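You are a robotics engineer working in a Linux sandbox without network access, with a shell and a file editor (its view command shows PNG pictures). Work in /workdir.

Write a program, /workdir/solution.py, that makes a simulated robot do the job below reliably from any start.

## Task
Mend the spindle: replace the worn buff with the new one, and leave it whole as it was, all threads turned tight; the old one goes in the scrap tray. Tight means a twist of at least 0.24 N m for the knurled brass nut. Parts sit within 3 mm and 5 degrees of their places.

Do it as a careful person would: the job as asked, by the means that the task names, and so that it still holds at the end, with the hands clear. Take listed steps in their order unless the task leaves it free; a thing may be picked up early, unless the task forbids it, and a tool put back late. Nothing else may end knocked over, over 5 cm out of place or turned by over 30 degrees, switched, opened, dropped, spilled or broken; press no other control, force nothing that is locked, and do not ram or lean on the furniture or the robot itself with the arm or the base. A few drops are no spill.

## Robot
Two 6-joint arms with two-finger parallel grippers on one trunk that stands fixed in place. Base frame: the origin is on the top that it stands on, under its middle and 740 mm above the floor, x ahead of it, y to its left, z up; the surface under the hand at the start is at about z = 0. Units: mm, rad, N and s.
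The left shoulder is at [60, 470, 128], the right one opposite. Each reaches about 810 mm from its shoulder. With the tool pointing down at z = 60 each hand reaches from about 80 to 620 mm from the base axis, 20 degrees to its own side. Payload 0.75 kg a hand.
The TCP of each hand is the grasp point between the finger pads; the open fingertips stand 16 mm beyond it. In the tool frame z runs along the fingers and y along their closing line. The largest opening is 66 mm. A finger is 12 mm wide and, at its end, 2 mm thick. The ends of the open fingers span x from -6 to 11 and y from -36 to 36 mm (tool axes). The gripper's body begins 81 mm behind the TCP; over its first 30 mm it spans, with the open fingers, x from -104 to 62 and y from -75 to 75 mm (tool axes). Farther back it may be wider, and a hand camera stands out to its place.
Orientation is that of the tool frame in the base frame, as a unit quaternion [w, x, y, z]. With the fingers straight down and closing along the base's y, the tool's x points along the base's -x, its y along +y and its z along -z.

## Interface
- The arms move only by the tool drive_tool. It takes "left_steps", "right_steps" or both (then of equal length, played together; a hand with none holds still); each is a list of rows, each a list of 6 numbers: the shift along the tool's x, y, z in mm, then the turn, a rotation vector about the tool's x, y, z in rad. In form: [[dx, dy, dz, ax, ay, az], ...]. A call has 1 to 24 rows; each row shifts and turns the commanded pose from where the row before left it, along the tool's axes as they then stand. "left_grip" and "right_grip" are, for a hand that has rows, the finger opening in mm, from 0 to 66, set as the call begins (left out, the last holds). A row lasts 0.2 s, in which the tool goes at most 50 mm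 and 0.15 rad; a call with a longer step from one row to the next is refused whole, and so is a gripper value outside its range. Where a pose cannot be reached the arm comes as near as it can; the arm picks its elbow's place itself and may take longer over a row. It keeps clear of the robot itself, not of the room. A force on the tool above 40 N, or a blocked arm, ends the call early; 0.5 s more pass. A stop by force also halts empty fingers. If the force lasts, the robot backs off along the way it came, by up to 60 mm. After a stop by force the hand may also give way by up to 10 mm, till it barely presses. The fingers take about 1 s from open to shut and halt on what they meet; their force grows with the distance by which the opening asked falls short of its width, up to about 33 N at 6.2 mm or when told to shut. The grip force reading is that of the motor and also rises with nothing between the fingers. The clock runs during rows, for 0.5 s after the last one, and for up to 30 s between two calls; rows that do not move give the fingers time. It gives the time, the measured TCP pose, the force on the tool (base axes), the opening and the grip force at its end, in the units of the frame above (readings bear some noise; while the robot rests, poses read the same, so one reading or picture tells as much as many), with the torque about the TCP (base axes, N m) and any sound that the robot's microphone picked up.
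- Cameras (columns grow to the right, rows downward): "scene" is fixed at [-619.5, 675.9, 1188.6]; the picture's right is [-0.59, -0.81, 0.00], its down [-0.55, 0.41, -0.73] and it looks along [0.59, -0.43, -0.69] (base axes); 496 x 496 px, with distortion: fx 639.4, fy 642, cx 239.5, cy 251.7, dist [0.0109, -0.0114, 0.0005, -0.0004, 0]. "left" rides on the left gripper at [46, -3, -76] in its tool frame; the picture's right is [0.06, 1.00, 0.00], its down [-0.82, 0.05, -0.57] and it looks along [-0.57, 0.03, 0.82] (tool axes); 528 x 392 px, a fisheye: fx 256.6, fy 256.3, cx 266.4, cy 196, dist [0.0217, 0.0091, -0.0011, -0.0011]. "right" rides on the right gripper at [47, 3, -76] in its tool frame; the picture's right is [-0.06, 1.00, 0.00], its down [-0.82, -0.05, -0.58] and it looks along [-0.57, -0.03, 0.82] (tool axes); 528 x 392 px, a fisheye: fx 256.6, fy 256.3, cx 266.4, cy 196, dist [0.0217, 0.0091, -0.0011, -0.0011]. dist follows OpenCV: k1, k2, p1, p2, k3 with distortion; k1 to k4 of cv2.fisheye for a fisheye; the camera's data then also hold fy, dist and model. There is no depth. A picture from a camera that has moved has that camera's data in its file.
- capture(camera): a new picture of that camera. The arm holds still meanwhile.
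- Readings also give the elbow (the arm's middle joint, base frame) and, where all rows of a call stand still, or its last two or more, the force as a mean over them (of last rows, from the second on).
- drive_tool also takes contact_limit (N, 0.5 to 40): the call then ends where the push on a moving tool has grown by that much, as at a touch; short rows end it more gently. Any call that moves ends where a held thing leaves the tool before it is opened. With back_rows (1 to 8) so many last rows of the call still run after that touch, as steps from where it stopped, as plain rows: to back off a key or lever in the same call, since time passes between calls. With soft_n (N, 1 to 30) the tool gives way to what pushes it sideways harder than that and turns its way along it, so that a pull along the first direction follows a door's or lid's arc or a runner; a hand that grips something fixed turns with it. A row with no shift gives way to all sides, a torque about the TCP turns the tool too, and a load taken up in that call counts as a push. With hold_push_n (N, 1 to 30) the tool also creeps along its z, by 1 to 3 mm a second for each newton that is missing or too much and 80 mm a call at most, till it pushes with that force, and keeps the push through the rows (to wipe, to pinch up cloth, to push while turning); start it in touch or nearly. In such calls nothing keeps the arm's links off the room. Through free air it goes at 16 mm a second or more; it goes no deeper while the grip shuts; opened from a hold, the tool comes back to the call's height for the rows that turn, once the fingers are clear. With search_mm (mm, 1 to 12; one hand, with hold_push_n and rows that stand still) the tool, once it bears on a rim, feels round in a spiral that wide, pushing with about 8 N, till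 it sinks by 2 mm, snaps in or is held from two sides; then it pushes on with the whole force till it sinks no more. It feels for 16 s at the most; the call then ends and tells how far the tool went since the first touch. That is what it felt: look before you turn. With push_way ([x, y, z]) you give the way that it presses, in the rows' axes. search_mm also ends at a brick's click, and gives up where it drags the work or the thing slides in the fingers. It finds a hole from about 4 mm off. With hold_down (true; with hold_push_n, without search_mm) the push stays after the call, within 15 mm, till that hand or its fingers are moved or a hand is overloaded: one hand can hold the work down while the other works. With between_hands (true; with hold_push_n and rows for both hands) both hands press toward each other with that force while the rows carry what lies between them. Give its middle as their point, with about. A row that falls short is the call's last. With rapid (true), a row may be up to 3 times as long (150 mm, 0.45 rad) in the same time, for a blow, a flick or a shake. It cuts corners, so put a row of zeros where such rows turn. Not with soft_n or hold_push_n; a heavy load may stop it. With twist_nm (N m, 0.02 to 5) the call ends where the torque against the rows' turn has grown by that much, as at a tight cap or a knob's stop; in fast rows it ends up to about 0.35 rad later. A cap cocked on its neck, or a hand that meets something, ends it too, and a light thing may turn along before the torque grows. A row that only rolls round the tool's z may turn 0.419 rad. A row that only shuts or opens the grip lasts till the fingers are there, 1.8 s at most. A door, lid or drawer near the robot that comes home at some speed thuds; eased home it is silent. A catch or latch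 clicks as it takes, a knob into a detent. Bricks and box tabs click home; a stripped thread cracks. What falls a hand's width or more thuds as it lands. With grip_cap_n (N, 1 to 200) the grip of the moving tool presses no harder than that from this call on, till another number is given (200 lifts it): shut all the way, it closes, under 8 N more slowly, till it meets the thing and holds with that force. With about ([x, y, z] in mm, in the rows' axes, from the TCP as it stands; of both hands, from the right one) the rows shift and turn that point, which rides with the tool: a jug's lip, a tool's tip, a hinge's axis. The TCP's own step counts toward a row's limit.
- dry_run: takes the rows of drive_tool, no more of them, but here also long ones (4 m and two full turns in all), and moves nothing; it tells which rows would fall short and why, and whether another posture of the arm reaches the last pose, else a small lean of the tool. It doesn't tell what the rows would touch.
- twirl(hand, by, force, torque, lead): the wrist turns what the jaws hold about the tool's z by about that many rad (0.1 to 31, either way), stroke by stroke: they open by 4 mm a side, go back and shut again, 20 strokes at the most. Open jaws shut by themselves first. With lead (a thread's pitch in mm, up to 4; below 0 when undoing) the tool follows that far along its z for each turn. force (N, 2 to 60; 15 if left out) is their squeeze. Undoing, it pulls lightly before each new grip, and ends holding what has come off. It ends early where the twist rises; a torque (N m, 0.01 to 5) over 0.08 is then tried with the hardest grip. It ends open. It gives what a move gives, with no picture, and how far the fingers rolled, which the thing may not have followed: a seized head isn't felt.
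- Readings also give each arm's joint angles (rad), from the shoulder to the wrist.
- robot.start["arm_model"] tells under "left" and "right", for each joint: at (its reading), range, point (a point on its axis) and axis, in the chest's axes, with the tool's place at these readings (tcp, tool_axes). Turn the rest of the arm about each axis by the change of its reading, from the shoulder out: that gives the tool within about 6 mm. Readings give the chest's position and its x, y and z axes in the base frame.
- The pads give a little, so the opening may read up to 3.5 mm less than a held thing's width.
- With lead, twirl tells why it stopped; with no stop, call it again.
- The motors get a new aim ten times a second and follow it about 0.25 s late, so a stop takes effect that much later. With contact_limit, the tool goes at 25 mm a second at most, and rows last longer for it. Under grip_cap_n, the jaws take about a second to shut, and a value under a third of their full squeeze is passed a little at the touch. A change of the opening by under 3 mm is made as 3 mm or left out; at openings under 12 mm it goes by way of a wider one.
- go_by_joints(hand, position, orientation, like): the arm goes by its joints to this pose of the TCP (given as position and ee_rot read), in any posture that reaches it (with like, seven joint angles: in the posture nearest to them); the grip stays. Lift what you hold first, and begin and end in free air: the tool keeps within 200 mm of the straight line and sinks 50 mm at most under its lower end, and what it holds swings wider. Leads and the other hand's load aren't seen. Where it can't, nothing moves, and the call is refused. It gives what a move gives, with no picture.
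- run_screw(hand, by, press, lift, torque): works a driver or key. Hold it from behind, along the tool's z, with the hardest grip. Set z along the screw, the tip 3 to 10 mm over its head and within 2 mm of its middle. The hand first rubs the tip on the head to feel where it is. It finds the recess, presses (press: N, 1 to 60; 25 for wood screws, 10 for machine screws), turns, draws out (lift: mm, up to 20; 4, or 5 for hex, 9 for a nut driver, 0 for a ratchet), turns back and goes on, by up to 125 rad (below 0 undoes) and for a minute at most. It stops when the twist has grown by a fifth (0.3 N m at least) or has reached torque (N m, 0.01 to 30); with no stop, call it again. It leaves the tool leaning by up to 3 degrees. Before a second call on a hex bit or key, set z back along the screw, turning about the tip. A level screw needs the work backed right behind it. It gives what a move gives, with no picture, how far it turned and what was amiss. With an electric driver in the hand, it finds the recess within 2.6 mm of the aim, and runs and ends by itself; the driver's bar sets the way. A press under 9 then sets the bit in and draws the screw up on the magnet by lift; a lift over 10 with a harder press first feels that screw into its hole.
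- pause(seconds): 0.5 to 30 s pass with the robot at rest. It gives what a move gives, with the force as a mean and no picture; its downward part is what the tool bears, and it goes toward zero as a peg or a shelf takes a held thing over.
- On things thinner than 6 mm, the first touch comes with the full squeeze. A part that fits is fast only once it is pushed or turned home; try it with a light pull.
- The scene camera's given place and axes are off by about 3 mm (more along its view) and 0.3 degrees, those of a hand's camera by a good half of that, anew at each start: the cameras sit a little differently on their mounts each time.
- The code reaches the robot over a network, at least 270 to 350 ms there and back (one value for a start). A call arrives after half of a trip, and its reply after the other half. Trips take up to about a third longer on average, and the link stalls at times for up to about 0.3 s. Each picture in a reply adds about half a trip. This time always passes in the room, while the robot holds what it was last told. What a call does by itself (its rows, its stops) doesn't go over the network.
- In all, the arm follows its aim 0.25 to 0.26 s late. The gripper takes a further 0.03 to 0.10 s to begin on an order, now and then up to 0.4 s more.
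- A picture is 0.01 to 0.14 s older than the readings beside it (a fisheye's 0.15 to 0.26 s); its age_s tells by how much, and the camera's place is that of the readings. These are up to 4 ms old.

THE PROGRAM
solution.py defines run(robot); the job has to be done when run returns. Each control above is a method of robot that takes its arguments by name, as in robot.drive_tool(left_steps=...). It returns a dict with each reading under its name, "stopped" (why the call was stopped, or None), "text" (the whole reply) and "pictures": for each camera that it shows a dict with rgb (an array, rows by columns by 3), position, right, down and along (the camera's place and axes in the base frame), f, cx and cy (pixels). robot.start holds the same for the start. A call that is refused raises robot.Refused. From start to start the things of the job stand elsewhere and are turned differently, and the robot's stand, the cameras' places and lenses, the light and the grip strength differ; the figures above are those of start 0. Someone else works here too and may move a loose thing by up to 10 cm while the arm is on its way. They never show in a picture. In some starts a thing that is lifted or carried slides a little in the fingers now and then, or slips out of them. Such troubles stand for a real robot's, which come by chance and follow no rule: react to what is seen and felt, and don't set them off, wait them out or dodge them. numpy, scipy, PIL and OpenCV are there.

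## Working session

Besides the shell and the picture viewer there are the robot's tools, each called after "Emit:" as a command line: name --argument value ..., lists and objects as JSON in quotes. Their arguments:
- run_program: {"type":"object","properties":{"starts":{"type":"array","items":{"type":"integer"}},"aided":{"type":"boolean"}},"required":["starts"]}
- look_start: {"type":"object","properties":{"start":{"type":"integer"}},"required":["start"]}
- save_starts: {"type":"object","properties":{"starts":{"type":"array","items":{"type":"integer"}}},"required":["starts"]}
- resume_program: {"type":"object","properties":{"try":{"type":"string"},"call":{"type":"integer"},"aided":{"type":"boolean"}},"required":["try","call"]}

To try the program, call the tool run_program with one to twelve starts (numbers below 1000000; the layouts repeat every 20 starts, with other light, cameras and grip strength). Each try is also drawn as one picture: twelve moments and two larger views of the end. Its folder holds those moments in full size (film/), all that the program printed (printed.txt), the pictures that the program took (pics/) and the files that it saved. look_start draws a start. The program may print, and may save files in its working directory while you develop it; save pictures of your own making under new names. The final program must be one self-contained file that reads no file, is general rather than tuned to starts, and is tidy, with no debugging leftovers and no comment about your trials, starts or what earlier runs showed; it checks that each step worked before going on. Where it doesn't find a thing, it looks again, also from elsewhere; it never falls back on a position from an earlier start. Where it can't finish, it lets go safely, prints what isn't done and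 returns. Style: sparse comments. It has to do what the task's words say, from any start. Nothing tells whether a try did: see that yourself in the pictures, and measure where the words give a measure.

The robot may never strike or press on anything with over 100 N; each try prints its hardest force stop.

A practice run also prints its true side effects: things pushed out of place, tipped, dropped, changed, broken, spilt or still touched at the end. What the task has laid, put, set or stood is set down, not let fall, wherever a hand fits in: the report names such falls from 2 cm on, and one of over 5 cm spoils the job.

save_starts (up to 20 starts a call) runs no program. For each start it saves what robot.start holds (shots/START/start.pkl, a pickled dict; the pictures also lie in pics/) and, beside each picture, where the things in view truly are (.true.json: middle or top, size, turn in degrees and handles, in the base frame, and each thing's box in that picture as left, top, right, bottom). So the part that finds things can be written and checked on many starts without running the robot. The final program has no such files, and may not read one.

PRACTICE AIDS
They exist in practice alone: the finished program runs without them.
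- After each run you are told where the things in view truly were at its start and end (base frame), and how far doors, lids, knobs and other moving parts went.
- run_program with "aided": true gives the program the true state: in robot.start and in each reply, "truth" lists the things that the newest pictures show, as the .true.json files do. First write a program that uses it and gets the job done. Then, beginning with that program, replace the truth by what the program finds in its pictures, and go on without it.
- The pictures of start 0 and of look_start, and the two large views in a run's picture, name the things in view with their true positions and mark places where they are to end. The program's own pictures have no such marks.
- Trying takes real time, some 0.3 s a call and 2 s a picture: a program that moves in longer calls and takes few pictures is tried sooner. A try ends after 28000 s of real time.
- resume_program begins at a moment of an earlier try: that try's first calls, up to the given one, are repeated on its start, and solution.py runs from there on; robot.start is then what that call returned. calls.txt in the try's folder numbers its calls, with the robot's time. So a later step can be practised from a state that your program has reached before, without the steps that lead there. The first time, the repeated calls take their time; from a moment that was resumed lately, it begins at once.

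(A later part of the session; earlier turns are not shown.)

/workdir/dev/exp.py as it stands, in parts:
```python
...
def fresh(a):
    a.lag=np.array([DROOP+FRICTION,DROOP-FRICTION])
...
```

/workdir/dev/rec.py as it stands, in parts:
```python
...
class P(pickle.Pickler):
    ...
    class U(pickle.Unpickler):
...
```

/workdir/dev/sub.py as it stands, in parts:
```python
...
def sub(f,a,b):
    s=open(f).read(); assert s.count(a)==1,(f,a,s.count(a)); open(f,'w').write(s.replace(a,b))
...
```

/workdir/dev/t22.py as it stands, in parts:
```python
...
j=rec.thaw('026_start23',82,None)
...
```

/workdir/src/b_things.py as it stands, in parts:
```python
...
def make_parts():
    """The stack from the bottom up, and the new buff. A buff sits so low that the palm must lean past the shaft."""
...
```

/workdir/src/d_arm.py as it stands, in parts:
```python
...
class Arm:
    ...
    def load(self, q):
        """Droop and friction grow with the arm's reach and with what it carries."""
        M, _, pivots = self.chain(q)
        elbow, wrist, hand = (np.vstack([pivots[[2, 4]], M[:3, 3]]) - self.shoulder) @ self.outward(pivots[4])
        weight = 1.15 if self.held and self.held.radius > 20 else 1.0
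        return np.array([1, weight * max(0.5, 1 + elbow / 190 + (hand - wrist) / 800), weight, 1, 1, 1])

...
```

```bash
cd /workdir && sed -n 1,400p src/e_job.py
```

```text
# ---------------------------------------------------------------- the job

CARRY = SHAFT_TOP + 16
THREAD, LEAD, SWEEP, TIGHT = 10.0, 1.5, 2.8, 0.36
STROKE = LEAD * SWEEP / np.pi
FEELERS = np.vstack([np.zeros((3, 3)), ring_of(1.2)[::4][[0, 3, 1, 4, 2, 5]], ring_of(2.4)[1::3]])
MEETING = np.array([220.0, 0, 380])
SWINGS = (0.0, 0.5, -0.5, 1.0, -1.0, 1.5, -1.5)


class Job:
    def __init__(self, robot):
        self.robot = robot
        self.arms = self.left, self.right = Arm(robot, "left"), Arm(robot, "right")
        self.stack, self.new = make_parts()
        self.nut, self.worn = self.stack[-1], self.stack[0]
        self.parts = self.stack + [self.new]
        self.spindle = self.foot = self.tray = self.busy = self.first_place = None
        self.nut_home = self.nut.seat
        self.red = tray_cells(View(robot.start["pictures"]["scene"]))
        self.trained, self.clutter, self.steps = [], [], []

    def run(self):
        self.survey()
        self.new.arm, self.worn.arm = self.arms
        upper = self.stack[1:]
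        if apart(self.new.place, self.left.shoulder) < NEAREST[self.new.pitch]:
            self.steps = [(Job.park, self.new)]
        self.steps += [(Job.park, part) for part in upper[::-1]] + [(Job.scrap, self.worn)]
        self.steps += [(Job.mount, part) for part in [self.new] + upper]
        self.finish()

    def finish(self):
        while self.steps:
            self.bring(*self.steps[0])
            self.steps.pop(0)
        mark(self, "tighten")  #dev
        self.tighten(self.nut.arm)
        self.use(None)

    def bring(self, deliver, part):
        """Take a part up and deliver it. One that slips is looked for and taken up again."""
        part.arm = part.arm or self.arm_for(part)
        for _ in range(8):
            mark(self, part.name, deliver.__name__, part.arm.side)  #dev
            try:
                self.fetch(part, deliver is not Job.park)
                if deliver(self, self.busy, part):
                    return
            except Slipped as slip:
                print(slip)
                mark(self, "slipped")  #dev
                self.recover(self.busy, part)
                if deliver is Job.mount and part in self.stack or deliver is Job.scrap and self.in_tray(part):
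                    return
        raise Trouble(f"the {part.name} does not stay in the fingers")

    def arm_for(self, part):
        """The arm nearer the spindle, unless the other one reaches it well and has more room for the part."""
        near, far = sorted(self.arms, key=lambda arm: apart(arm.shoulder, self.foot))
        if far.solve(Hold.on(part), self.foot + UP * CARRY + 20 * far.outward(self.foot)) is None:
            return near
        return max((near, far), key=lambda arm: min(self.free_spot(part, (arm, Hold.on(part)))[1], 18))

    def fetch(self, part, proper):
        """Get the part into a hand; if proper, into its own arm's and with its own grip."""
        if part.arm.held is part:  #dev
            return  #dev
        if part in self.stack:
            self.use(part.arm)
            return self.unscrew(part.arm) if part is self.nut else self.draw_off(part.arm, part)
        for _ in range(10):
            take = self.pick if part.up[2] > 0.5 else self.turn_over if part.up[2] < -0.5 else self.topple
            if not take(part):
                self.find(self.busy, part, part.place, 150, [self.busy.look()])
            elif not proper or self.busy is part.arm and part.arm.hold.suits(part):
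                return
            else:
                self.park(self.busy, part)
        raise Trouble(f"there is no good grip on the {part.name}")

    def recover(self, arm, part):
        """Find a part that has left the fingers, on the shaft or on the table."""
        lost = arm.where() * [1, 1, 0]
        arm.let_go(part.opening)
        if part.seat == SHOULDER + sum(p.height for p in self.stack) and apart(lost, self.foot) < 180:
            z = part.seat + THREAD * (part is self.nut)
            self.use(part.arm)
            self.travel(part.arm, self.foot + UP * max(z + 25, SHAFT_TOP - 70), Hold.on(part))
            if self.on_shaft(part.arm, part, z) is not None:
                return self.stack.append(part)
        self.find(self.busy, part, lost, 300)

    # ------------------------------------------------------------ finding things

    def survey(self):
        """Look over the table with both hands, and find the spindle, the new buff and the tray."""
        for arm in self.arms:
            arm.sync()
            shots = []
            for heading in (75, 45, 15):
                arm.stand_by(heading)
                shots.append(arm.shoot())
            arm.calibrate([self.robot.start["pictures"][arm.side]] + [picture for picture, _ in shots])
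            arm.views = [arm.develop(*shot) for shot in shots]
        self.find_spindle()
        self.find_tray(self.right.views)
        self.find_new_buff()
        note("survey", self.foot, self.new.place, self.tray)  #dev

    def find_spindle(self):
        bodies, sightings = spindle_bodies(self.stack), []
        for arm in self.arms:
            for view in chain(arm.views, [] if sightings else self.lookouts(arm, (60, 90, 30))):
                fits = [fit_resting(view, bodies, frame(p=p), 15, 0.075) for _, p in scan(view, bodies, [250, 0, 0], 250)[:3]]
                fit = max(fits, key=lambda f: f.support * (f.count > 600), default=None)
                if fit and fit.support > 0.6 and fit.count > 600:
                    sightings.append((arm, view, fit))
                    break
        if not sightings:
            raise Trouble("the spindle was not found")
        self.foot = np.mean([apply(view.pose, fit.pose[:3, 3]) for _, view, fit in sightings], 0) * [1, 1, 0]
        self.spindle = frame(p=self.foot)
        for arm, view, fit in sightings:
            arm.learn(self.spindle, fit, view.q)

    def find_tray(self, views=()):
        seen = []
        for view in chain(views, self.lookouts(self.right, (75, 45, 15, 90, 60, 30, -10))):
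            seen.append(self.right.reckon_again(view))
            self.tray = tray_middle(seen, self.worn.place) if len(seen) >= 3 else None
            if self.tray is not None:
                return
        raise Trouble("the scrap tray was not found")

    def lookouts(self, arm, headings):
        for heading in headings:
            self.use(arm, train=False)
            self.rise(arm)
            arm.stand_by(heading)
            yield self.view_past_load(arm)

    def close_views(self, arm, around):
        """Pictures from above a stretch of the table, then from farther off."""
        out, far = arm.outward(around), apart(around, arm.shoulder)
        for back, aside in ((120, 0), (60, 90), (60, -90), (200, 0)):
            target = arm.shoulder * [1, 1, 0] + out * np.clip(far - back, 210, 440) + np.cross(UP, out) * aside
            self.use(arm)
            self.travel(arm, target + UP * 240, Hold.pitched(0))
            yield arm.look()
        yield from self.lookouts(arm, (75, 45, 15))

    def find_new_buff(self):
        """It stands apart from the spindle, with bare table about it."""
        part, bodies = self.new, [(self.new.shape, frame())]
        more = chain(self.lookouts(self.left, (60, 30, 0, 90, -20)), self.lookouts(self.right, (75, 45, 15)))
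        for view in chain(map(self.left.reckon_again, self.left.views), more):
            for _, place in [f for f in scan(view, bodies, [200, 150, 0], 300) if apart(f[1], self.foot) > 60][:8]:
                part.place = self.first_place = self.confirm(view, part, place)
                if part.place is not None and view.share(bare_wood(view), part.place + ring_of(part.radius + 20)) > 0.4:
                    return
        raise Trouble("the new buff was not found")

    def find(self, arm, part, around, reach, views=()):
        """Search for a part within reach of a point, however it lies, and make sure of it from close above."""
        around, part.place = around * [1, 1, 0], None
        for view in chain(views, self.close_views(arm, around), self.close_views(self.other(arm), around)):
            M = self.search(view, part, around, reach)
            if M is not None:
                part.place, part.up = apply(M, UP * part.height / 2) * [1, 1, 0], UP
                if self.approach(part, max(2 * part.radius - part.tips + 15, 45)):
                    M = self.search(self.busy.look(), part, part.place, 0)
                    if M is not None:
                        part.place, part.up = M[:3, 3], M[:3, 2] if lean(M[:3, 2]) > 5 else UP
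                        note("found", part.name, part.place, "lean %.0f" % lean(part.up), "off by", part.place - around)  #dev
                        return
        part.place = None
        raise Trouble(f"the {part.name} was not found")

    def search(self, view, part, around, reach):
        """The pose of the part, if the picture shows it among the other things; else None."""
        known = [(p, p.place) for p in self.others(part)]
        for other, place in known + [(p, self.foot + UP * p.seat) for p in self.stack]:
            if apart(place, around) > 12:
                view.screen(other.shape, inv(view.pose) @ frame(p=place))
        fit = fit_fallen(view, part, around, reach, self.heights(self.arms, part) < 36)
        fit and snap("x", view, [(part.shape, frame())], fit.pose)  #dev
        return view.pose @ fit.pose if fit and fit.support > 0.6 else None

    def sight(self, arm, view=None):
        """Find the spindle in a picture and learn from it. Gives its pose as the arm reckons from here, or None."""
        view, bodies = view or arm.look(), spindle_bodies(self.stack)
        M, J = arm.expect(self.spindle, arm.q)
        spread = 4 * J @ arm.doubt @ J.T + np.diag([1.5] * 3 + [0.006] * 3) ** 2
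        for reach in (0, 8, 30):
            fit = Fit(view, bodies, best_aim(view, bodies, M, reach) if reach else M, spread, M)
            if fit.support > 0.68 or reach == 8 and fit.support > 0.55:
                break
        note("sight", "%.2f/%d" % (fit.support, fit.count), view.pose[:3, :3] @ (apply(fit.pose, UP * 170) - apply(M, UP * 170)), "q45", arm.q[3:5], reach)  #dev
        snap("s", view, bodies, fit.pose)  #dev
        if fit.support < 0.5 or fit.count < 40:
            return None
        if abs(arm.q[4]) > 0.25:
            arm.learn(self.spindle, fit, arm.q)
        return view.pose @ fit.pose

    def on_shaft(self, arm, part, z, doubt=2.0):
        """The middle of the part's underside, if it is seen on the shaft at about height z; else None."""
        view, bodies = arm.look(), [(part.shape, frame())]
        C = inv(view.pose)
        view.screens.append((SHAFT, C @ self.spindle))
        fits = [Fit(view, bodies, C @ frame(p=self.foot + UP * (z + dz)), spread_in(C, (1, 1, 3), [0.01] * 3),
                    widths=(2, 1.5, 1.2, 1.2)) for dz in doubt * np.array([0, -1, 1, -2, 2])]
        fit = max(fits, key=lambda f: f.support)
        place = apply(view.pose, fit.pose[:3, 3])
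        note("on shaft", part.name, "%.2f/%d" % (fit.support, fit.count), place - self.foot, "hand", arm.where() - place, "exp %.1f" % z)  #dev
        snap("n", view, bodies, fit.pose)  #dev
        return place if fit.support > 0.5 else None

    def confirm(self, view, part, place, doubt=10.0):
        """Where the part rests, if it does so about at place; else None."""
        fit = fit_resting(view, [(part.shape, frame())], along(part.up, place), doubt, doubt / 200)
        M = view.pose @ fit.pose
        note("confirm", part.name, "%.2f/%d" % (fit.support, fit.count), M[:3, 3] - place, "z %.1f tilt %.1f" % (M[2, 3], lean(M[:3, 2]))) if fit.support > 0.4 or doubt < 10 else 0  #dev
        snap("t", view, [(part.shape, frame())], fit.pose)  #dev
        return M[:3, 3] if fit.support > 0.6 and fit.count > 3 * part.radius and lean(M[:3, 2], part.up) < 8 else None

    def spot(self, arm, part, held=False):
        """Look from close by whether a part is still about at its place, and note just where."""
        view, bodies = arm.look(), [(part.shape, frame())]
        place = self.confirm(view, part, part.place, 5)
        if place is None:
            aimed = view.pose @ best_aim(view, bodies, inv(view.pose) @ along(part.up, part.place), 30)
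            place = self.confirm(view, part, aimed[:3, 3], 8)
        if place is not None:
            part.place = place
        return place is not None

    def view_past_load(self, arm, view=None):
        view = view or arm.look()
        if arm.held:
            view.screen(arm.held.shape, inv(arm.mount) @ along(arm.hold.axis, arm.hold.point))
        return view

    def check_hold(self, arm):
        """Measure how the part sits in the fingers. Gives the picture, with the part as a thing in the way."""
        view, part = arm.look(), arm.held
        fit = fit_held(view, part, arm.mount, arm.hold)
        T = arm.mount @ fit.pose
        note("held", part.name, "%.2f/%d" % (fit.support, fit.count), T[:3, 3] - arm.hold.point, np.degrees(np.cross(arm.hold.axis, T[:3, 2])), "gap", arm.gap)  #dev
        snap("h", view, [(part.shape, frame())], fit.pose)  #dev
        if fit.support > 0.5:
            arm.hold = arm.hold.but(point=T[:3, 3], axis=T[:3, 2])
        elif part.soft and fit.support < 0.3:
            arm.held = None
            raise Slipped(f"the {part.name} is no longer in the fingers")
        return self.view_past_load(arm, view)

    def in_tray(self, part):
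        return part.place is not None and apart(part.place, self.tray) < 60

    # ------------------------------------------------------------ room on the table

    def others(self, part):
        """The other parts that are off the spindle."""
        return [p for p in self.parts if p.name != part.name and p.place is not None]

    def heights(self, arms, part):
        """How high things other than part may stand on each cell. What has not been seen bare counts as tall."""
        views = [arm.reckon_again(view) for arm in arms for view in arm.views]
        bare = np.any([view.cells(bare_wood(view)) for view in views], 0) | (apart(TABLE, self.first_place) < 70)
        bare = cv2.morphologyEx(bare.astype(np.uint8), cv2.MORPH_CLOSE, np.ones((3, 3), np.uint8)) > 0
        heights = np.where(bare, 0, 280.0)
        low = [(arm.shoulder, 200, TRAY_RIM) for arm in self.arms] + [(self.tray, 135, TRAY_RIM), (self.foot, 110, 14)]
        for middle, radius, height in low:
            heights[~bare & (apart(TABLE, middle) < radius)] = height
        things = [(place, 50, TRAY_RIM) for place in self.clutter + [self.tray]]
        things += [(self.foot, 8, SHAFT_TOP), (self.foot, 28, SHOULDER)]
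        things += [(self.foot, p.radius, p.seat + p.height) for p in self.stack]
        things += [(p.place, p.radius, p.height) for p in self.others(part)]
        for middle, radius, height in things:
            heights = np.maximum(heights, height * (apart(TABLE, middle) < radius))
        return heights

    def room(self, heights, arm, part, hold, places):
        """How far the open hand stays from other things, when it is about the part at each of the places."""
        out = unit((places - arm.shoulder) * [1, 1, 0]) @ rot(UP * hold.swing).T
        aside, room = np.cross(UP, out), np.inf
        for *middle, radius in hand_balls(part.opening):
            d = middle - hold.point
            under = places + out * (d @ np.cross([0, 1, 0], hold.axis)) + aside * d[1]
            clear = distance_from(heights > max(places[..., 2].max(), 0) + max(d @ hold.axis - radius - 5, 3))
            room = np.minimum(room, at_cells(clear, under) - radius)
        return room

    def free_spot(self, part, *hands):
        """A place on bare table that each of these arms can serve with its hold, and the room there."""
        heights, cells = self.heights({arm for arm, _ in hands}, part), TABLE.reshape(-1, 3)
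        far = np.array([apart(cells, arm.shoulder) for arm, _ in hands])
        room = [at_cells(distance_from(heights > 0), cells) - max(part.radius, 30) - 5]
        room += [self.room(heights, arm, part, hold, cells) for arm, hold in hands]
        room += [apart(cells, p.place) - part.radius - 45 for p in self.others(part)]
        room += [far.min(0) - NEAREST[part.pitch] - 15, apart(cells, self.foot) - part.radius - 90, cells[:, 0]]
        room = np.min(room, 0)
        merit = 4 * np.minimum(room, 22) - apart(cells, self.foot) / 4 - far[-1] / 20
        usable = np.flatnonzero((room > 0) & (far.max(0) < 680))
        for k in usable[np.argsort(-merit[usable])][::3]:
            if all(arm.solve(hold, cells[k] + UP * CARRY + 20 * arm.outward(cells[k])) is not None for arm, hold in hands):
                note("spot", hands[0][0].side, cells[k], "room %.0f" % room[k])  #dev
                return cells[k], room[k]
        return None, 0

    def best_hold(self, arm, part):
        """The way to grip a part on the table that has room and keeps nearest to the part's own; None if none has."""
        heights, ways = self.heights([arm], part), []
        for pitch in [0] if part.aside else PADS:
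            for swing in SWINGS:
                hold = Hold.on(part, pitch, swing).but(up=part.up)
                room = self.room(heights, arm, part, hold, part.place)
                awkward = 8 * abs(swing) + 4 * (pitch != part.pitch) + 6 * (pitch > 20 and (swing != 0) + (part.pitch <= 20))
                if room > -25:
                    ways.append((max(0, 8 - room) + awkward, len(ways), hold))
        for cost, _, hold in sorted(ways):
            if arm.can_take(hold, part.place + UP * CARRY, part.place + part.up * 45, part.place - UP * 5):
                note("way", arm.side, "%.0f deg" % (180 - lean(hold.axis)), hold.swing, "cost %.0f" % cost)  #dev
                return cost, hold
        return np.inf, None

    # ------------------------------------------------------------ getting about

    def other(self, arm):
        return self.right if arm is self.left else self.left

    def use(self, arm, train=True):
        """Send the other arm out of the way. An arm's first use begins with a few looks at the spindle."""
        if self.busy not in (None, arm):
            self.rise(self.busy)
            self.busy.stand_by()
        self.busy = arm
        if arm and train and arm not in self.trained:
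            self.trained.append(arm)
            for back, z, pitch in ((120, 280, 10), (90, 135, 35), (50, 215, 20)):
                target = self.foot - back * arm.outward(self.foot) + UP * z
                holds = [Hold.pitched(p) for p in range(pitch, 60, 8)]
                arm.move(target, hold=next((h for h in holds if arm.solve(h, target + UP * 15) is not None), holds[-1]))
                arm.views.append(arm.look())
                self.sight(arm, arm.views[-1])

    def rise(self, arm):
        for _ in range(3):
            if arm.where()[2] < CARRY - 5:
                arm.move(np.r_[arm.where()[:2], CARRY])

    def travel(self, arm, target, hold=None):
        """Go to target: straight if it is near by, else up, across and down."""
        hold, here = hold or arm.hold, arm.where()
        high = max(target[2], here[2])
        if apart(here, target) > 60 or hold.axis @ arm.hold.axis < 0.98 or hold.swing != arm.hold.swing:
            self.rise(arm)
            high = max(target[2], CARRY)
        for _ in range(3):
            if arm.move(np.r_[target[:2], high], hold=hold):
                break
        if high > target[2] + 1 and apart(arm.where(), target) < 25:
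            arm.move(target)

    # ------------------------------------------------------------ on the table

    def approach(self, part, height):
        """Bring an open hand above a part: that of its own arm, unless that has no room. False if neither can."""
        ways = {}
        for arm in (part.arm, self.other(part.arm)):
            if not ways or ways[part.arm][0] > 20:
                self.use(arm)
                ways[arm] = self.best_hold(arm, part)
        arm = min(ways, key=lambda arm: ways[arm][0])
        if ways[arm][1] is not None:
            self.use(arm)
            self.travel(arm, part.place + part.up * height, ways[arm][1])
            arm.grip(part.opening)
        return ways[arm][1] is not None

    def pick(self, part):
        """Take a part from the table. False if it is not at its place or the grip fails."""
        if not self.approach(part, 45):
            raise Trouble(f"neither hand can get at the {part.name}")
        arm = self.busy
        if not self.close_in(arm, part):
            return False
        if not arm.take_hold(part):
            arm.let_go(part.opening)
            arm.move(arm.where() + part.up * 45, pace=12)
            return False
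        part.place, part.up = None, UP
        arm.move(arm.where() + arm.hold.up * 25, pace=8)
        arm.hold = arm.hold.but(up=UP)
        self.check_hold(arm)
        return True
```

```bash
cd /workdir && sed -n 400,740p src/e_job.py
```

```text
        return True

    def close_in(self, arm, part):
        if not self.spot(arm, part):
            return False
        arm.move(part.place + part.up * (12 if part.aside else 18), pace=12)
        if not self.spot(arm, part):
            return False
        if part.aside:
            arm.poise(part.place + UP * 3, 5)
            arm.dip(part.place[2] - 1.5)
        else:
            arm.move(part.place, pace=8, contact_limit=20)
            arm.settle(part.place, 1.5, 1.0, 2)
        state(arm, part.place, "at")  #dev
        return True

    def topple(self, part):
        """Push a part that stands on its rim over onto its underside. It then has to be found again."""
        arm, out = self.busy, unit(part.up * [1, 1, 0])
        touch = part.place + UP * 0.65 * part.radius
        start, end = touch + out * (part.height + 16), touch - out * (0.4 * part.radius + 8)
        arm.grip(0)
        arm.move(start + UP * 30, start, hold=arm.hold.but(point=FINGER_CORNER - [5, 0, 0]), pace=10)
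        arm.settle(start, 2.5, 1.5)
        arm.move(end, end + UP * 60, pace=5, contact_limit=20)
        arm.grip(66)
        part.place = part.place - out * part.radius
        return False

    def turn_over(self, part):
        """Take up a part that lies upside down and pass it to the other hand, fingertips to fingertips."""
        twin = part.overturned()
        if not self.pick(twin):
            return False
        part.place, part.up = None, UP
        giver, taker = self.busy, self.other(self.busy)
        self.use(taker)
        try:
            self.pass_over(giver, taker, part)
        finally:
            for arm in (giver, taker):
                arm.move(arm.where() + arm.hold.up * 50)
                arm.hold = arm.hold.but(up=UP, roll=0.0)
                arm.stand_by()
        self.check_hold(taker)
        return True

    def pass_over(self, giver, taker, part):
        up = unit(taker.shoulder - giver.shoulder)
        taker.stand_by()
        taker.grip(part.opening)
        giver.hold, taker.hold = giver.hold.swung(0).but(up=-up), Hold.on(part, 0).but(up=up)
        part.place, part.up = MEETING - up * part.height, up
        q = taker.solve(taker.hold, part.place + up * 60)
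        closing = giver.pose(giver.solve(giver.hold, MEETING))[:3, 1]
        crossed = [giver.solve(giver.hold.but(roll=roll), MEETING) for roll in np.linspace(-1.6, 1.6, 17)]
        giver.swing(min(crossed, key=lambda p: abs(giver.pose(p)[:3, 1] @ taker.pose(q)[:3, 1])))
        giver.hold.roll = giver.q[5]
        taker.swing(q)
        for gap in (35, 15, 0):
            if not self.spot(taker, part, True):
                raise Trouble(f"the {part.name} is not seen in the other hand")
            taker.move(part.place + part.up * gap, hold=taker.hold.but(up=part.up), pace=8, contact_limit=20)
        taker.settle(part.place, 1.5, 1.5, 2)
        state(taker, part.place, "at")  #dev
        part.place, part.up = None, UP
        if not taker.take_hold(part):
            raise Trouble(f"the {part.name} could not be passed on")
        giver.let_go(giver.held.opening + 2)

    def lower(self, arm, target):
        """Go down till the held part is at target or rests. Gives how far above target it stopped."""
        for depth in (0, 2, 2, 2):
            free = arm.move(target - UP * depth, pace=5, learn=False, contact_limit=20)
            state(arm, target, "lowered")  #dev
            if arm.where()[2] < target[2] + 3 or free and depth:
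                break
        return arm.where()[2] - target[2]

    def set_down(self, arm, part, spot):
        """Lower the part from above onto a spot and let go. False if something is in the way."""
        arm.move(spot + UP * 15, pace=12)
        self.check_hold(arm)
        if self.lower(arm, spot) > 9:
            return False
        part.place = arm.where()
        arm.let_go(part.opening)
        arm.move(arm.where() + UP * 45, pace=12)
        return True

    def park(self, arm, part):
        for _ in range(5):
            spot, _ = self.free_spot(part, (arm, arm.hold.swung(0)), (part.arm, Hold.on(part)))
            if spot is None:
                break
            self.travel(arm, spot + UP * CARRY, arm.hold.swung(0))
            view = self.check_hold(arm)
            near = apart(TABLE, spot) < part.radius + 20
            taken = near & view.cells(~bare_wood(view))
            note("spot seen", (near & view.cells(~view.mask)).sum(), "of", near.sum(), "taken", taken.sum())  #dev
            snap("f", view, [(part.shape, frame())], inv(view.pose) @ frame(p=spot))  #dev
            if taken.sum() < 0.1 * near.sum() + 10 and self.set_down(arm, part, spot):
                if not self.spot(arm, part):
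                    self.find(arm, part, part.place, 150)
                return True
            self.clutter.append(TABLE[taken].mean(0) if taken.any() else spot)
        raise Trouble(f"there is no clear place for the {part.name}")

    def tray_moved(self):
        """Whether the fixed camera shows red about the tray where it has shown none before."""
        red = tray_cells(View(self.robot.capture(camera="scene")["pictures"]["scene"]))
        strays = red & (distance_from(self.red) > 8) & (apart(TABLE, self.tray) < 250)
        note("tray", red.sum(), "before", self.red.sum(), "strays", strays.sum())  #dev
        self.red |= red
        return strays.sum() > 25

    def scrap(self, arm, part):
        for _ in range(5):
            spot = self.tray + UP * TRAY_FLOOR
            holds = (arm.hold.swung(swing) for swing in sorted(SWINGS, key=lambda s: (s < 0, abs(s))))
            hold = next((h for h in holds if arm.can_take(h, spot + UP * CARRY, spot - UP * 8)), None)
            if hold is None:
                raise Trouble("the scrap tray is out of reach")
            self.travel(arm, spot + UP * 50, hold)
            if not self.tray_moved() and self.set_down(arm, part, spot):
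                if not self.spot(arm, part) or self.tray_moved():
                    self.find(arm, part, part.place, 150)
                    self.find_tray()
                return self.in_tray(part)
            self.find_tray()
        raise Trouble(f"the {part.name} could not be put into the tray")

    # ------------------------------------------------------------ on the shaft

    def draw_off(self, arm, part):
        self.travel(arm, self.foot + UP * (CARRY - 3), Hold.on(part))
        arm.grip(part.opening)
        self.sight(arm)
        for _ in range(4):
            arm.move(self.foot + UP * (part.seat + 18), pace=15)
            seen = self.sight(arm)
            seat = apply(self.spindle if seen is None else seen, UP * part.seat)
            arm.move(seat, pace=8)
            arm.settle(seat, 1.5, 1.0, 2)
            state(arm, seat, "at")  #dev
            if arm.take_hold(part):
                self.stack.pop()
                if self.lift_off(arm, seat):
                    return self.check_hold(arm)
                self.lower(arm, seat)
                self.stack.append(part)
            arm.let_go(part.opening)
        raise Trouble(f"the {part.name} does not come off")

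    def lift_off(self, arm, seat):
        """Draw the held part up along the shaft. False if it sticks."""
        way = seat + UP * 18, self.foot + UP * max(SHAFT_TOP - 10, seat[2] + 18), self.foot + UP * CARRY
        arm.move(*way, pace=8, learn=False)
        state(arm, self.foot, "lifted")  #dev
        if "force" not in arm.stop:
            self.rise(arm)
        return arm.where()[2] > SHAFT_TOP + 6

    def sight_tip(self, arm, part, side):
        """Look past the held part at the shaft's tip. Gives the posture and the tip's place in the camera."""
        aside = np.cross(UP, arm.outward(self.foot)) * side * (part.radius + 16)
        self.travel(arm, self.foot + aside + UP * CARRY, arm.hold.swung(0))
        view = self.check_hold(arm)
        seen = self.sight(arm, view)
        if seen is None:
            return []
        C = inv(view.pose)
        fit = Fit(view, TIP, C @ seen, spread_in(C, (0.7, 0.7, 0.05), [0.0003] * 3), widths=(2, 1.5, 1.2))
        tip = apply(fit.pose if fit.support > 0.6 else C @ seen, UP * SHAFT_TOP)
        note("tip", "%.2f" % fit.support, apply(view.pose, tip) - apply(seen, UP * SHAFT_TOP), apply(arm.pose() @ arm.mount, tip) - self.foot)  #dev
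        snap("p", view, TIP, fit.pose)  #dev
        return [(arm.q, tip)]

    def find_shaft(self, arm, part):
        """Bring the bore down onto the shaft; after a miss, look again and try close by. None if the grip is askew."""
        out = arm.outward(self.foot)
        side = 1 if np.cross(out, arm.where() - self.foot)[2] > 0 else -1
        sightings, early = [], 0.0
        for k, feeler in enumerate(FEELERS @ rot(-UP * arm.bearing(self.foot))):
            sightings += self.sight_tip(arm, part, side * (-1) ** k)
            if not arm.hold.suits(part):
                return None
            tips = [apply(arm.pose(q) @ arm.mount, tip) for q, tip in sightings] or [self.foot + UP * SHAFT_TOP]
            seen = np.mean(tips, 0)
            # A touch that comes early shows how far the pictures are off along the line of sight.
            tip = seen + early * (UP - 0.6 * out)
            aim = tip + feeler - 0.4 * out
            arm.move(aim + UP * 11, pace=12)
            arm.poise(aim - UP, 6)
            state(arm, seen, "hover")  #dev
            depth = tip[2] - arm.dip(tip[2] - 3.5)
            state(arm, seen, "  dip")  #dev
            if 0.3 < depth < 2.5:
                depth = tip[2] - arm.dip(tip[2] - 5.5)
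                state(arm, seen, "  dip")  #dev
            if depth >= 2.5:
                return tip
            early = np.clip(early - depth, 0, 2.5)
            arm.dip(tip[2] + 8)
        raise Trouble(f"the {part.name} does not go onto the shaft")

    def mount(self, arm, part):
        """Put the held part on the shaft: on its seat or, for the nut, on the start of the thread."""
        tip = self.find_shaft(arm, part)
        if tip is None:
            self.park(arm, part)
            return False
        z = part.seat + THREAD * (part is self.nut)
        if part is self.nut:
            arm.dip(tip[2] - 5.5)
        elif self.lower(arm, tip + UP * (z - SHAFT_TOP)) > 15:
            raise Trouble(f"the {part.name} does not go down to its seat")
        arm.let_go(part.opening)
        arm.move(arm.where() + UP * 15, pace=8, hold=Hold.on(part))
        place = self.on_shaft(arm, part, z)
        if place is None:
            raise Slipped(f"the {part.name} is not on the shaft")
        self.stack.append(part)
        if abs(place[2] - z) > 3:
            raise Trouble(f"the {part.name} does not sit on its seat")
        return True

    # ------------------------------------------------------------ the nut

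    def regrip_nut(self, arm, roll, z):
        """Open, wind the wrist to roll and centre the fingers on the nut, whose underside is about at z."""
        nut, arm.held = self.nut, None
        if apart(arm.where(Hold.on(nut)), self.foot) > 3.5:
            arm.grip(nut.opening)
            arm.move(self.foot + UP * z, hold=Hold.on(nut).but(roll=arm.q[5]), pace=8)
        arm.roll(roll - arm.wound(), nut.opening - 4)
        arm.hold = Hold.on(nut).but(roll=arm.q[5])
        place = self.on_shaft(arm, nut, z)
        note("yaw", yaw())  #dev
        place = self.foot + UP * z if place is None else place
        arm.settle(place, 1.2, 1.2, 2)
        return place[2]

    def unscrew(self, arm):
        nut = self.nut
        self.travel(arm, self.foot + UP * (CARRY - 3), Hold.on(nut))
        arm.grip(nut.opening - 6)
        self.sight(arm)
        z = nut.seat + THREAD * nut.loose
        arm.move(self.foot + UP * z, pace=8)
        for stroke in range(14):
            z = self.regrip_nut(arm, SWEEP, z)
            if not stroke and not nut.loose:
                self.nut_home = z
            z += STROKE
            arm.roll(-2 * SWEEP, 0)
            state(arm, self.foot, "stroke")  #dev
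            if z > self.nut_home + THREAD - 3:
                if arm.slide(7) > 2 and arm.slide(7) > 2:
                    break
                state(arm, self.foot, "  pulled")  #dev
                arm.send([arm.rest()])
        else:
            raise Trouble("the nut does not come off")
        arm.held, nut.loose = self.stack.pop(), True
        arm.slide(CARRY - arm.where()[2])
        arm.roll(-arm.wound())
        arm.hold = Hold.on(nut)
        self.check_hold(arm)

    def tighten(self, arm):
        """Start the nut in a light grip, run it down, slowly near its seat, and turn on till it twice holds the twist."""
        z, met, proofs = self.nut_home + THREAD, False, 0
        self.travel(arm, self.foot + UP * z, Hold.on(self.nut))
        for _ in range(26):
            z = self.regrip_nut(arm, -SWEEP, z)
            left = z - self.nut_home
            starting = left > THREAD - 1.2
            arm.grip(0, grip_cap_n=8 if starting and not met else 200)
            if not met:
                if starting:
                    arm.send([arm.rest(arm.dipped(arm.where()[2] - 3))])
                met = not arm.roll(2 * SWEEP, step=0.41 if left > STROKE + 1.2 else 0.12, twist_nm=0.12)
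                state(arm, self.foot, "stroke " + arm.stop[:60])  #dev
                z = max(z - STROKE, self.nut_home)
            elif left > THREAD / 2:
                met = False
                arm.roll(-0.2)
            else:
                met = not arm.roll(0.7, step=0.03, twist_nm=TIGHT - 0.05 * proofs) and "torque" in arm.stop
                state(arm, self.foot, "firm " + arm.stop[:60])  #dev
                proofs = proofs + 1 if met else 0
                if proofs == 2:
                    break
        else:
            raise Trouble("the nut does not come tight")
        arm.roll(-arm.wound(), self.nut.opening)
        arm.hold = Hold.on(self.nut)
        place = self.on_shaft(arm, self.nut, self.nut_home)
        note("yaw", yaw())  #dev
        if place is None or abs(place[2] - self.nut_home) > 1.5:
            raise Trouble("the nut is tight, but does not bear on the flange")

    # ------------------------------------------------------------ giving up

    def withdraw(self):
        """Set down what is held, open the hand and take it away."""
        arm = self.busy
        if arm is None:
            return
        if arm.held and apart(arm.where(), self.foot) > 15 or arm.held and arm.where()[2] > SHAFT_TOP:
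            with suppress(Trouble, self.robot.Refused):
                self.park(arm, arm.held)
        with suppress(Trouble, self.robot.Refused):
            if arm.held:
                arm.slide(-arm.where()[2], contact_limit=12)
        with suppress(Trouble, self.robot.Refused):
            arm.let_go(66)
            arm.slide(20)
            self.use(None)


def run(robot):
    job = Job(robot)
    try:
        job.run()
    except (Trouble, robot.Refused) as trouble:
        note("FAILED", trouble, where(trouble))  #dev
        print(f"Stopped: {trouble}.")
        print("Not done:", ", ".join([f"{step.__name__} the {part.name}" for step, part in job.steps] + ["tighten the nut"]))
        job.withdraw()
```

```bash
cd /workdir && cat dev/build.py dev/rec.py dev/sub.py dev/sum.py; tail -60 dev/exp.py; cat dev/t22.py
```

```text
import glob,sys,re,os
code=''.join(open(f).read() for f in sorted(glob.glob('/workdir/src/*.py')))
open('/workdir/dev/core.py','w').write(code+'\nfrom rec import note, snap, state, mark, where, yaw\n')
if 'final' in sys.argv:
    open('/workdir/solution.py','w').write(''.join(l for l in code.splitlines(True) if not l.rstrip().endswith('#dev')))
else:
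    a=sys.argv[1:]
    if len(a)==1: a=['',0,a[0]]
    if a and a[0] and not os.path.exists(f'/workdir/runs/{a[0]}/state_{a[1]}.pkl'): os.system(f'python3 /workdir/dev/freeze.py {a[0]} {a[1]}')
    open('/workdir/solution.py','w').write(f'''import sys; sys.path.insert(0,'/workdir/dev')
import rec
def run(robot):
    rec.guarded(robot,{a[0] if a else None!r},{int(a[1]) if a else 0},{a[2] if a[2:] else None!r})
''')
"""dev-only recorder: wraps the robot, logs calls, saves fit overlays and states"""
import pickle, numpy as np, cv2, os, time, shutil, io
np.set_printoptions(suppress=True,precision=2,linewidth=220)
class Rec:
    def __init__(s,robot,replay=None,first=0):
        s.old=[]; s.first=first
        s._r=robot; s.start=robot.start
        if replay:
            s.start,old=pickle.load(open(f'/workdir/runs/{replay[0]}/calls.pkl','rb')); s.old=old[:replay[1]-first]
        s.Refused=robot.Refused; s.calls=[]; s.f=open('trace.txt','w'); s.truth=s.start.get('truth'); s.clock=0
        global REC; REC=s
    def count(s): return s.first+len(s.calls)
    def __getattr__(s,name):
        def f(**k):
            try:
                if len(s.calls)<len(s.old):
                    n,_,r=s.old[len(s.calls)]
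                    assert n==name,('replay differs',len(s.calls),n,name)
                    if isinstance(r,str): raise s.Refused(r)
                else: r=getattr(s._r,name)(**k)
            except s.Refused as e:
                s.calls.append((name,k,e)); log('REFUSED',name,e); raise
            s.calls.append((name,k,r))
            if r.get('truth') and name=='capture':
                s.truth=r['truth']
                with open('truth.txt','a') as g: print(s.count(),'; '.join('%s %s t%s'%(t['name'].split()[-1] if 'worn' not in t['name'] else 'worn',[int(c) for c in t['centre']],t['tilt']) for t in s.truth if 'centre' in t),file=g)
            s.clock=r.get('clock',s.clock)
            extra=[l for l in r['text'].split('\n') if not l.startswith(('left_','right_','chest','clock','taken','stops so far','left joints allow','right joints allow','stopped in'))]
            if r.get('stopped') or extra and extra!=['every row is in reach']: log('  #',name,str(r.get('stopped'))[:90],str(extra)[:250])
            return r
        return f
    def save(s):
        s.f.flush(); pickle.dump((s.start,[(n,k,r if isinstance(r,dict) else str(r)) for n,k,r in s.calls]),open('calls.pkl','wb'))
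REC=None; JOB=None
def log(*a):
    print(f'[{REC.count()} {REC.clock:.0f}s]',*a,file=REC.f); REC.f.flush()
def overlay(view,bodies,M,sc=2,crop=True,col=None):
    P,uv,n=view.outline(M,bodies)
    im=cv2.resize(view.rgb[...,::-1],None,fx=sc,fy=sc,interpolation=cv2.INTER_CUBIC)
    if len(uv):
        miss,c=view.nearest_edges(uv,n,1.2)
        for p,ok in zip(uv,(np.abs(miss)<.9)&(c>4)):
            cv2.circle(im,tuple(int(v) for v in np.round((p+.5)*sc-.5)),1,(0,255,0) if ok else (255,0,255),-1)
        if crop:
            lo=np.maximum((uv.min(0)-25)*sc,0).astype(int); hi=((uv.max(0)+25)*sc).astype(int); im=im[lo[1]:hi[1],lo[0]:hi[0]]
    return im
def shot(tag,view,bodies,M,**k):
    os.makedirs('ov',exist_ok=True); cv2.imwrite(f'ov/{REC.count():04d}_{tag}.jpg',overlay(view,bodies,M,**k))
note=log
def snap(tag,view,bodies,M):
    if len(REC.calls)>=len(REC.old): shot(tag,view,bodies,M)
def state(a,s,tag=''):
    import core
    r=a.reply; k=a.side; M=a.pose(); o=a.outward(a.where()); B=np.array([o,np.cross(core.UP,o),core.UP])
    log(tag,B@(a.where()-s),'tilt',np.degrees(B@M[:3,:3]@a.hold.axis)[:2].round(1),'gap',r[k+'_finger_gap'],'F',(B@r.get(k+'_mean force',r[k+'_wrist_force'])).round(0),'M',B@r[k+'_moment'],'q6 %.2f'%a.q[5])
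class P(pickle.Pickler):
    def persistent_id(s,o):
        return 'robot' if isinstance(o,Rec) else None
    def reducer_override(s,o):
        if type(o).__name__=='View':
            return object.__new__,(type(o),),{k:v for k,v in vars(o).items() if k not in ('tones','floats','ridges','hues')}
        return NotImplemented
def freeze(job,path):
    with open(path,'wb') as f: P(f).dump(job)
def thaw(run,n,robot):
    class U(pickle.Unpickler):
        def persistent_load(s,i): return robot
    return U(open(f'/workdir/runs/{run}/state_{n}.pkl','rb')).load()
def mark(job,*a):
    log('==',*a)
    if len(REC.calls)>=len(REC.old): freeze(job,f'state_{REC.count()}.pkl')
def entry(job,fn,d='/workdir/dev'):
    if fn:
        g={}; exec(compile(open(d+'/exp.py').read(),'exp.py','exec'),g); g[fn](job)
    else: job.finish()
def guarded(robot,base,n,fn):
    import traceback, core
    for f in ('core.py','exp.py'): shutil.copy('/workdir/dev/'+f,f)
    open('plan.txt','w').write(repr((base,n,fn)))
    robot=Rec(robot,None,n)
    try:
        if base: job=thaw(base,n,robot); entry(job,fn)
        elif fn: entry(core.Job(robot),fn)
        else: core.run(robot)
        log('END')
        if base: freeze(job,f'state_{robot.count()}.pkl')
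    except Exception as e:
        log('FAILED',repr(e),[(f.name,f.lineno) for f in traceback.extract_tb(e.__traceback__)][1:]); print('FAILED',repr(e))
        try: robot.capture(camera='scene')
        except Exception: pass
    finally: robot.save()
def where(e):
    import traceback
    return [(f.name,f.lineno) for f in traceback.extract_tb(e.__traceback__)][1:]
def yaw():
    return [t['yaw'] for t in REC.truth or [] if 'nut' in t['name']]
A,B,C,D,J=['/workdir/src/'+n for n in ('a_base.py','b_things.py','c_vision.py','d_arm.py','e_job.py')]
def sub(f,a,b):
    s=open(f).read(); assert s.count(a)==1,(f,a,s.count(a)); open(f,'w').write(s.replace(a,b))
def swap(f,start,end,new):
    s=open(f).read(); assert s.count(start)==1,(start,s.count(start)); i=s.index(start); k=s.index(end,i+len(start)); open(f,'w').write(s[:i]+new+s[k:])
import sys,re,glob,numpy as np
for d in sorted(glob.glob('/workdir/runs/'+sys.argv[1]+'*')):
    out=[]; 
    for l in open(d+'/trace.txt'):
        m=re.match(r'\[(\d+) (\d+)s\] (.*)',l)
        if not m: continue
        n,t=m[1],m[3]
        if t.startswith('=='):
            w=t.split(); out.append(' '+(w[1][:3]+w[-2][0].upper()+w[-1][0] if len(w)>2 else w[1].upper()+'@'+n))
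        elif t.startswith('hover'): out.append('+')
        elif t.startswith('found') and out: out.append('[found@%s %s]'%(n,np.array(t.split('off by')[1].strip(' []').split(),float).round().astype(int)))
        elif t.startswith('way') and ' 0.0 ' not in t: out.append('[%s]'%t[4:])
        elif t.lstrip().startswith('#') and 'dry_run' not in t and 'torque grew' not in t: out.append('[#%s %s]'%(n,re.sub(r'.*hand\): |drive_tool|None|\s+',' ',t)[:45].strip()))
        elif t.startswith(('FAILED','REFUSED')): out.append(' @%s %s'%(n,t[:200]))
        elif t.startswith('firm'): out.append('F' if 'torque' in t or 'stopped' in t else 'f')
        elif t.startswith('stroke'): out.append('!' if 'stopped' in t else '.')
        elif t.startswith('END'): out.append(' END %ss'%m[2])
        elif t.startswith('tray') and int(t.split()[-1])>10: out.append('[strays %s]'%t.split()[-1])
        elif t.startswith('spot seen') and int(t.split()[-1])>15: out.append('[taken@%s %s]'%(n,t.split()[-1]))
        m=re.match(r'held (.*?) (\d\.\d+)/\d+ \[(.*?)\] \[(.*?)\] gap (.*)',t)
        if m:
            p=np.array(m[3].split(),float); a=np.array(m[4].split(),float)
            if np.abs(p).max()>3 or np.abs(a).max()>6 or float(m[2])<.55: out.append('[h@%s s%s %dmm %ddeg]'%(n,m[2],np.abs(p).max(),np.abs(a).max()))
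    print(d[14:]+':'+''.join(out))
        if not ok or z<161: break
    j.regrip_nut(a,-1,max(z,162)); note(tn())
def nut2(j):
    a=j.left
    a.grip(0,grip_cap_n=200); state(a,j.foot,'grip'); note(a.reply['left_gripper_force'])
    for sgn,n in ((-1,14),(1,30)):
      for k in range(n):
        a.roll(sgn*.02); m=a.reply['left_moment'][2]; q=a.q[5]; txt=''
        if k%2: a.shoot(); txt=tn()['yaw']
        note(k,'Mz',m,'q6 %.3f'%q,'lag %.3f'%offset(a.command,a.chain(a.q)[0])[5],'gap',a.gap,txt)
def nut3(j):
    a=j.left
    for sgn,n in ((1,40),(-1,16)):
      for k in range(n):
        a.roll(sgn*.04); m=a.reply['left_moment'][2]; q=a.q[5]; txt=''
        if k%2: a.shoot(); txt=tn()['yaw']
        note(k,'Mz',m,'q6 %.3f'%q,'gap',a.gap,txt)

def steps_(a,n,d,tag):
    out=[]
    for k in range(n):
        a.roll(d); m=a.reply[a.side+'_moment'][2]; w=a.wound(); a.shoot()
        out.append('%.2f/%d/%d/%.1f'%(-m,np.degrees(w),tn()['yaw'],a.gap))
    note(tag,' '.join(out))
def nut4(j):
    j.survey(); nut=j.nut; a=nut.arm=j.arm_for(nut); j.use(a)
    j.travel(a,j.foot+UP*(CARRY-3),Hold.on(nut)); a.grip(nut.opening-6); j.sight(a); a.move(j.foot+UP*162,pace=8)
    j.regrip_nut(a,0,162); note('YAW0',tn()['yaw'],a.side)
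    a.grip(0,grip_cap_n=200); note('grip',a.gap,a.reply[a.side+'_gripper_force'])
    steps_(a,14,-.07,'UNDO')
    a.roll(-1.0); j.regrip_nut(a,-SWEEP,162); note('YAW',tn()['yaw'])
    a.grip(0,grip_cap_n=8); a.roll(2*SWEEP,twist_nm=.15); note('LIGHT',a.stop,a.wound(),a.gap)
    j.regrip_nut(a,-1,162); note('YAW',tn()['yaw'])
    a.grip(0,grip_cap_n=200); note('grip',a.gap,a.reply[a.side+'_gripper_force'])
    a.roll(3.5,step=.15,twist_nm=.38); note('FIRM',a.stop,a.wound(),a.gap)
    j.regrip_nut(a,-1,162); note('YAW',tn()['yaw'])
    a.grip(0,grip_cap_n=200)
    steps_(a,14,-.07,'UNDO')
    j.regrip_nut(a,-1,162); note('YAW',tn()['yaw'])
    a.grip(0,grip_cap_n=200)
    steps_(a,30,.07,'DO')
    j.regrip_nut(a,0,162); note('YAW',tn()['yaw'])
    a.grip(0,grip_cap_n=200)
    steps_(a,16,-.07,'UNDO')
    a.grip(52)

def nut5(j):
    j.survey(); nut=j.nut; a=nut.arm=j.arm_for(nut); j.use(a)
    j.travel(a,j.foot+UP*(CARRY-3),Hold.on(nut)); a.grip(nut.opening-6); j.sight(a); a.move(j.foot+UP*162,pace=8)
    import core
    for back in (5.6,2.3,3.9):
        z=j.regrip_nut(a,SWEEP,162); note('YAW0',tn()['yaw'],a.side)
        if back==5.6: j.nut_home=z
        a.grip(0,grip_cap_n=200)
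        steps_(a,6,-.07,'UNDO')
        a.roll(-back+.42); j.regrip_nut(a,0,163); core.THREAD=2.0
        core.THREAD=2.5; j.tighten(a); a.shoot(); note('YAW',tn()['yaw'])
    a.grip(0,grip_cap_n=200)
    steps_(a,6,-.07,'UNDO')
    a.grip(52)
import sys; sys.path.insert(0,'/workdir/dev')
import rec, core, numpy as np
from core import *
j=rec.thaw('026_start23',82,None)
for meet in ([220,0,380],[250,0,380],[150,0,380],[300,0,400],[200,0,330]):
  for a,up in ((j.left,[0,1,0]),(j.right,[0,-1,0])):
    h=Hold.on(j.nut,0).but(up=np.array(up,float))
    for back in (0,60):
        q=a.solve(h,np.array(meet,float)+back*h.up)
        print(meet,a.side,back,None if q is None else (q.round(2),a.pose(q)[:3,0].round(2),a.true_chain(q)[2][2].round()))
```

```bash
cd /workdir && python3 - <<'E'
import sys; sys.path.insert(0,'dev')
from sub import *
sub('/workdir/dev/rec.py',"""    return U(open(f'/workdir/runs/{run}/state_{n}.pkl','rb')).load()
""","""    j=U(open(f'/workdir/runs/{run}/state_{n}.pkl','rb')).load()
    import core
    stack,new=core.make_parts(); fresh={p.name:p for p in stack+[new]}
    for p in j.parts:
        f=fresh[p.name]
        for k,v in vars(f).items():
            if k not in vars(p) or k=='shape': setattr(p,k,v)
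    for a in j.arms:
        if not hasattr(a.hold,'up'): a.hold.up=core.UP
    return j
""")
E
python3 dev/build.py; python3 dev/t22.py; python3 dev/sum.py 026 2>&1 | cut -c1-700
```

```text
[220, 0, 380] left 0 (array([ 0.94, -0.19,  1.94,  1.85,  0.66,  0.  ]), array([-0.95,  0.  ,  0.31]), array([ 46., 457., 434.]))
[220, 0, 380] left 60 (array([ 0.8 , -0.34,  2.08,  1.78,  0.79,  0.  ]), array([-0.97,  0.  ,  0.25]), array([ 14., 490., 431.]))
[220, 0, 380] right 0 (array([ 1.01, -0.13,  1.89,  1.85,  0.62,  0.  ]), array([-0.94,  0.  ,  0.33]), array([  64., -468.,  434.]))
[220, 0, 380] right 60 (array([ 0.89, -0.29,  2.05,  1.78,  0.73,  0.  ]), array([-0.96,  0.  ,  0.28]), array([  35., -508.,  433.]))
[250, 0, 380] left 0 (array([ 0.86, -0.13,  1.88,  1.81,  0.73,  0.  ]), array([-0.96,  0.  ,  0.28]), array([ 58., 443., 433.]))
[250, 0, 380] left 60 (array([ 0.72, -0.27,  2.02,  1.76,  0.87,  0.  ]), array([-0.97,  0.  ,  0.24]), array([ 28., 473., 434.]))
[250, 0, 380] right 0 (array([ 0.94, -0.07,  1.83,  1.8 ,  0.69,  0.  ]), array([-0.96,  0.  ,  0.29]), array([  75., -456.,  433.]))
[250, 0, 380] right 60 (array([ 0.81, -0.22,  1.99,  1.76,  0.81,  0.  ]), array([-0.96,  0.  ,  0.27]), array([  47., -492.,  434.]))
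[150, 0, 380] left 0 (array([ 1.15, -0.3 ,  2.05,  1.99,  0.45,  0.  ]), array([-0.91,  0.  ,  0.42]), array([ 31., 489., 433.]))
[150, 0, 380] left 60 (array([ 1.04, -0.49,  2.2 ,  1.84,  0.55,  0.  ]), array([-0.96, -0.  ,  0.28]), array([ -1., 535., 422.]))
[150, 0, 380] right 0 (array([ 1.22, -0.23,  2.  ,  2.03,  0.43,  0.  ]), array([-0.88,  0.  ,  0.48]), array([  50., -496.,  434.]))
[150, 0, 380] right 60 (array([ 1.13, -0.42,  2.16,  1.89,  0.5 ,  0.  ]), array([-0.93,  0.  ,  0.36]), array([  25., -547.,  427.]))
[300, 0, 400] left 0 (array([ 0.75, -0.03,  1.7 ,  1.7 ,  0.82,  0.  ]), array([-0.99,  0.  ,  0.14]), array([ 82., 423., 430.]))
[300, 0, 400] left 60 (array([ 0.61, -0.15,  1.83,  1.69,  0.96,  0.  ]), array([-0.99, -0.  ,  0.15]), array([ 56., 450., 434.]))
[300, 0, 400] right 0 (array([0.82, 0.02, 1.66, 1.67, 0.79, 0.  ]), array([-0.99,  0.  ,  0.14]), array([  98., -437.,  428.]))
[300, 0, 400] right 60 (array([ 0.7 , -0.11,  1.81,  1.66,  0.91,  0.  ]), array([-0.99,  0.  ,  0.15]), array([  72., -469.,  434.]))
[200, 0, 330] left 0 (array([ 0.99, -0.18,  2.11,  2.1 ,  0.67,  0.  ]), array([-0.82,  0.  ,  0.57]), array([ 47., 455., 434.]))
[200, 0, 330] left 60 (array([ 0.86, -0.34,  2.26,  1.98,  0.78,  0.  ]), array([-0.87,  0.  ,  0.49]), array([ 15., 492., 431.]))
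[200, 0, 330] right 0 (array([ 1.07, -0.12,  2.06,  2.13,  0.64,  0.  ]), array([-0.79,  0.  ,  0.61]), array([  65., -465.,  434.]))
[200, 0, 330] right 60 (array([ 0.95, -0.28,  2.22,  2.02,  0.73,  0.  ]), array([-0.84,  0.  ,  0.54]), array([  37., -508.,  433.]))
026_start21: newPl nutPl....... flaPl burPl spaPl bruPl worSr[strays 79] newMl+ bruMl[#267 the held thing left the tool; the commanded] SLIPPED@268[found@278 [-3  5 -4]] bruMl[#291 the held thing left the tool; the commanded] SLIPPED@292[found@308 [ -32 -177   29]] bruMl[left 20 deg -1.0 cost 37] @344 FAILED the brush was not found [('run', 965), ('finish', 969), ('bring', 981), ('fetch', 1007), ('pick', 1290), ('find', 1095)] END 732s
026_start22: newPl nutPl....... flaPl burPl spaPl bruPl worSr newMl++ bruMl+ spaMl+[#299 the force on the tool passed its limit at 43] burMl+ flaMl+ nutMl+ TIGHTEN@385......!FF END 899s
026_start23: newPl nutPl.......[h@80 s0.93 4mm 1deg][#81 the held thing left the tool; the commanded] SLIPPED@82[found@88 [-56 184  -5]] nutPl flaPl burPl spaPl bruPl worSr[h@215 s0.68 3mm 0deg] newMl++ bruMl[found@277 [-40  38  -4]][left 20 deg -1.0 cost 8]+ spaMl++ burMl++ flaMl+ nutMl+ @429 FAILED the nut does not sit on its seat [('run', 965), ('finish', 969), ('bring', 982), ('mount', 1462)] END 845s
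026_start24: nutPl....... flaPl burPl spaPl bruPl worSr newMl+ bruMl++ spaMl+ burMl+ flaMl+ nutMl[#371 the held thing left the tool; the commanded] SLIPPED@372[found@378 [39 75 -4]] nutMl+ TIGHTEN@429......!FF END 985s
026_start25: newPl[#33 the held thing left the tool; the commanded] SLIPPED@34[#39 the force on the tool passed its limit at 55][found@44 [-1  0  3]] newPl nutPl....... flaPl burPl spaPl bruPl worSr newMl++ bruMl+ spaMl+ burMl+ flaMl+ nutMl+ TIGHTEN@410......!FF END 933s
026_start27: nutPl @20 FAILED the left hand cannot reach [302.   5. 192.] [('run', 965), ('finish', 969), ('bring', 981), ('fetch', 1005), ('unscrew', 1483), ('travel', 1270), ('move', 790)] END 52s
026_start28: newPl nutPl....... flaPl[h@102 s0.87 4mm 1deg] burPl spaPl bruPl worSr newMl++[#239 the force on the tool passed its limit at 45] bruMl+ spaMl+ burMl+ flaMl+ nutMl+ TIGHTEN@372......!FF END 873s
026_start30: nutPl....... flaPl burPl spaPl bruPl worSr newMl[found@198 [-14   1  -3]]+[h@226 s0.77 3mm 9deg]++ bruMl+ spaMl++ burMl++ flaMl+ nutMl+ TIGHTEN@408......!FF END 948s
026_start31: nutPl....... flaPl burPl spaPl bruPl worSr newMl+++++ bruMl+ spaMl++ burMl[found@328 [-9 74 -2]]+ flaMl+ nutMl+ TIGHTEN@404......!FF END 944s
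026_start32: newPl nutPl....... flaPl burPl spaPl bruPl[h@167 s0.70 5mm 1deg] worSr newMl+ bruMl+[#261 the force on the tool passed its limit at 48] spaMl++ burMl++ flaMl[h@357 s0.69 3mm 0deg]+ nutMl+ TIGHTEN@395......!FF END 914s
026_start33: newPl nutPl....... flaPl burPl spaPl bruPl worSr newMl+ bruMl++ spaMl+ burMl+ flaMl+ nutMl+ TIGHTEN@381......!FF END 879s
026_start34: nutPl....... flaPl burPl spaPl bruPl worSr newMl++[#241 the force on the tool passed its limit at 45] bruMl+ spaMl++++ burMl+ flaMl+ nutMl+ TIGHTEN@410......!FF END 959s
```

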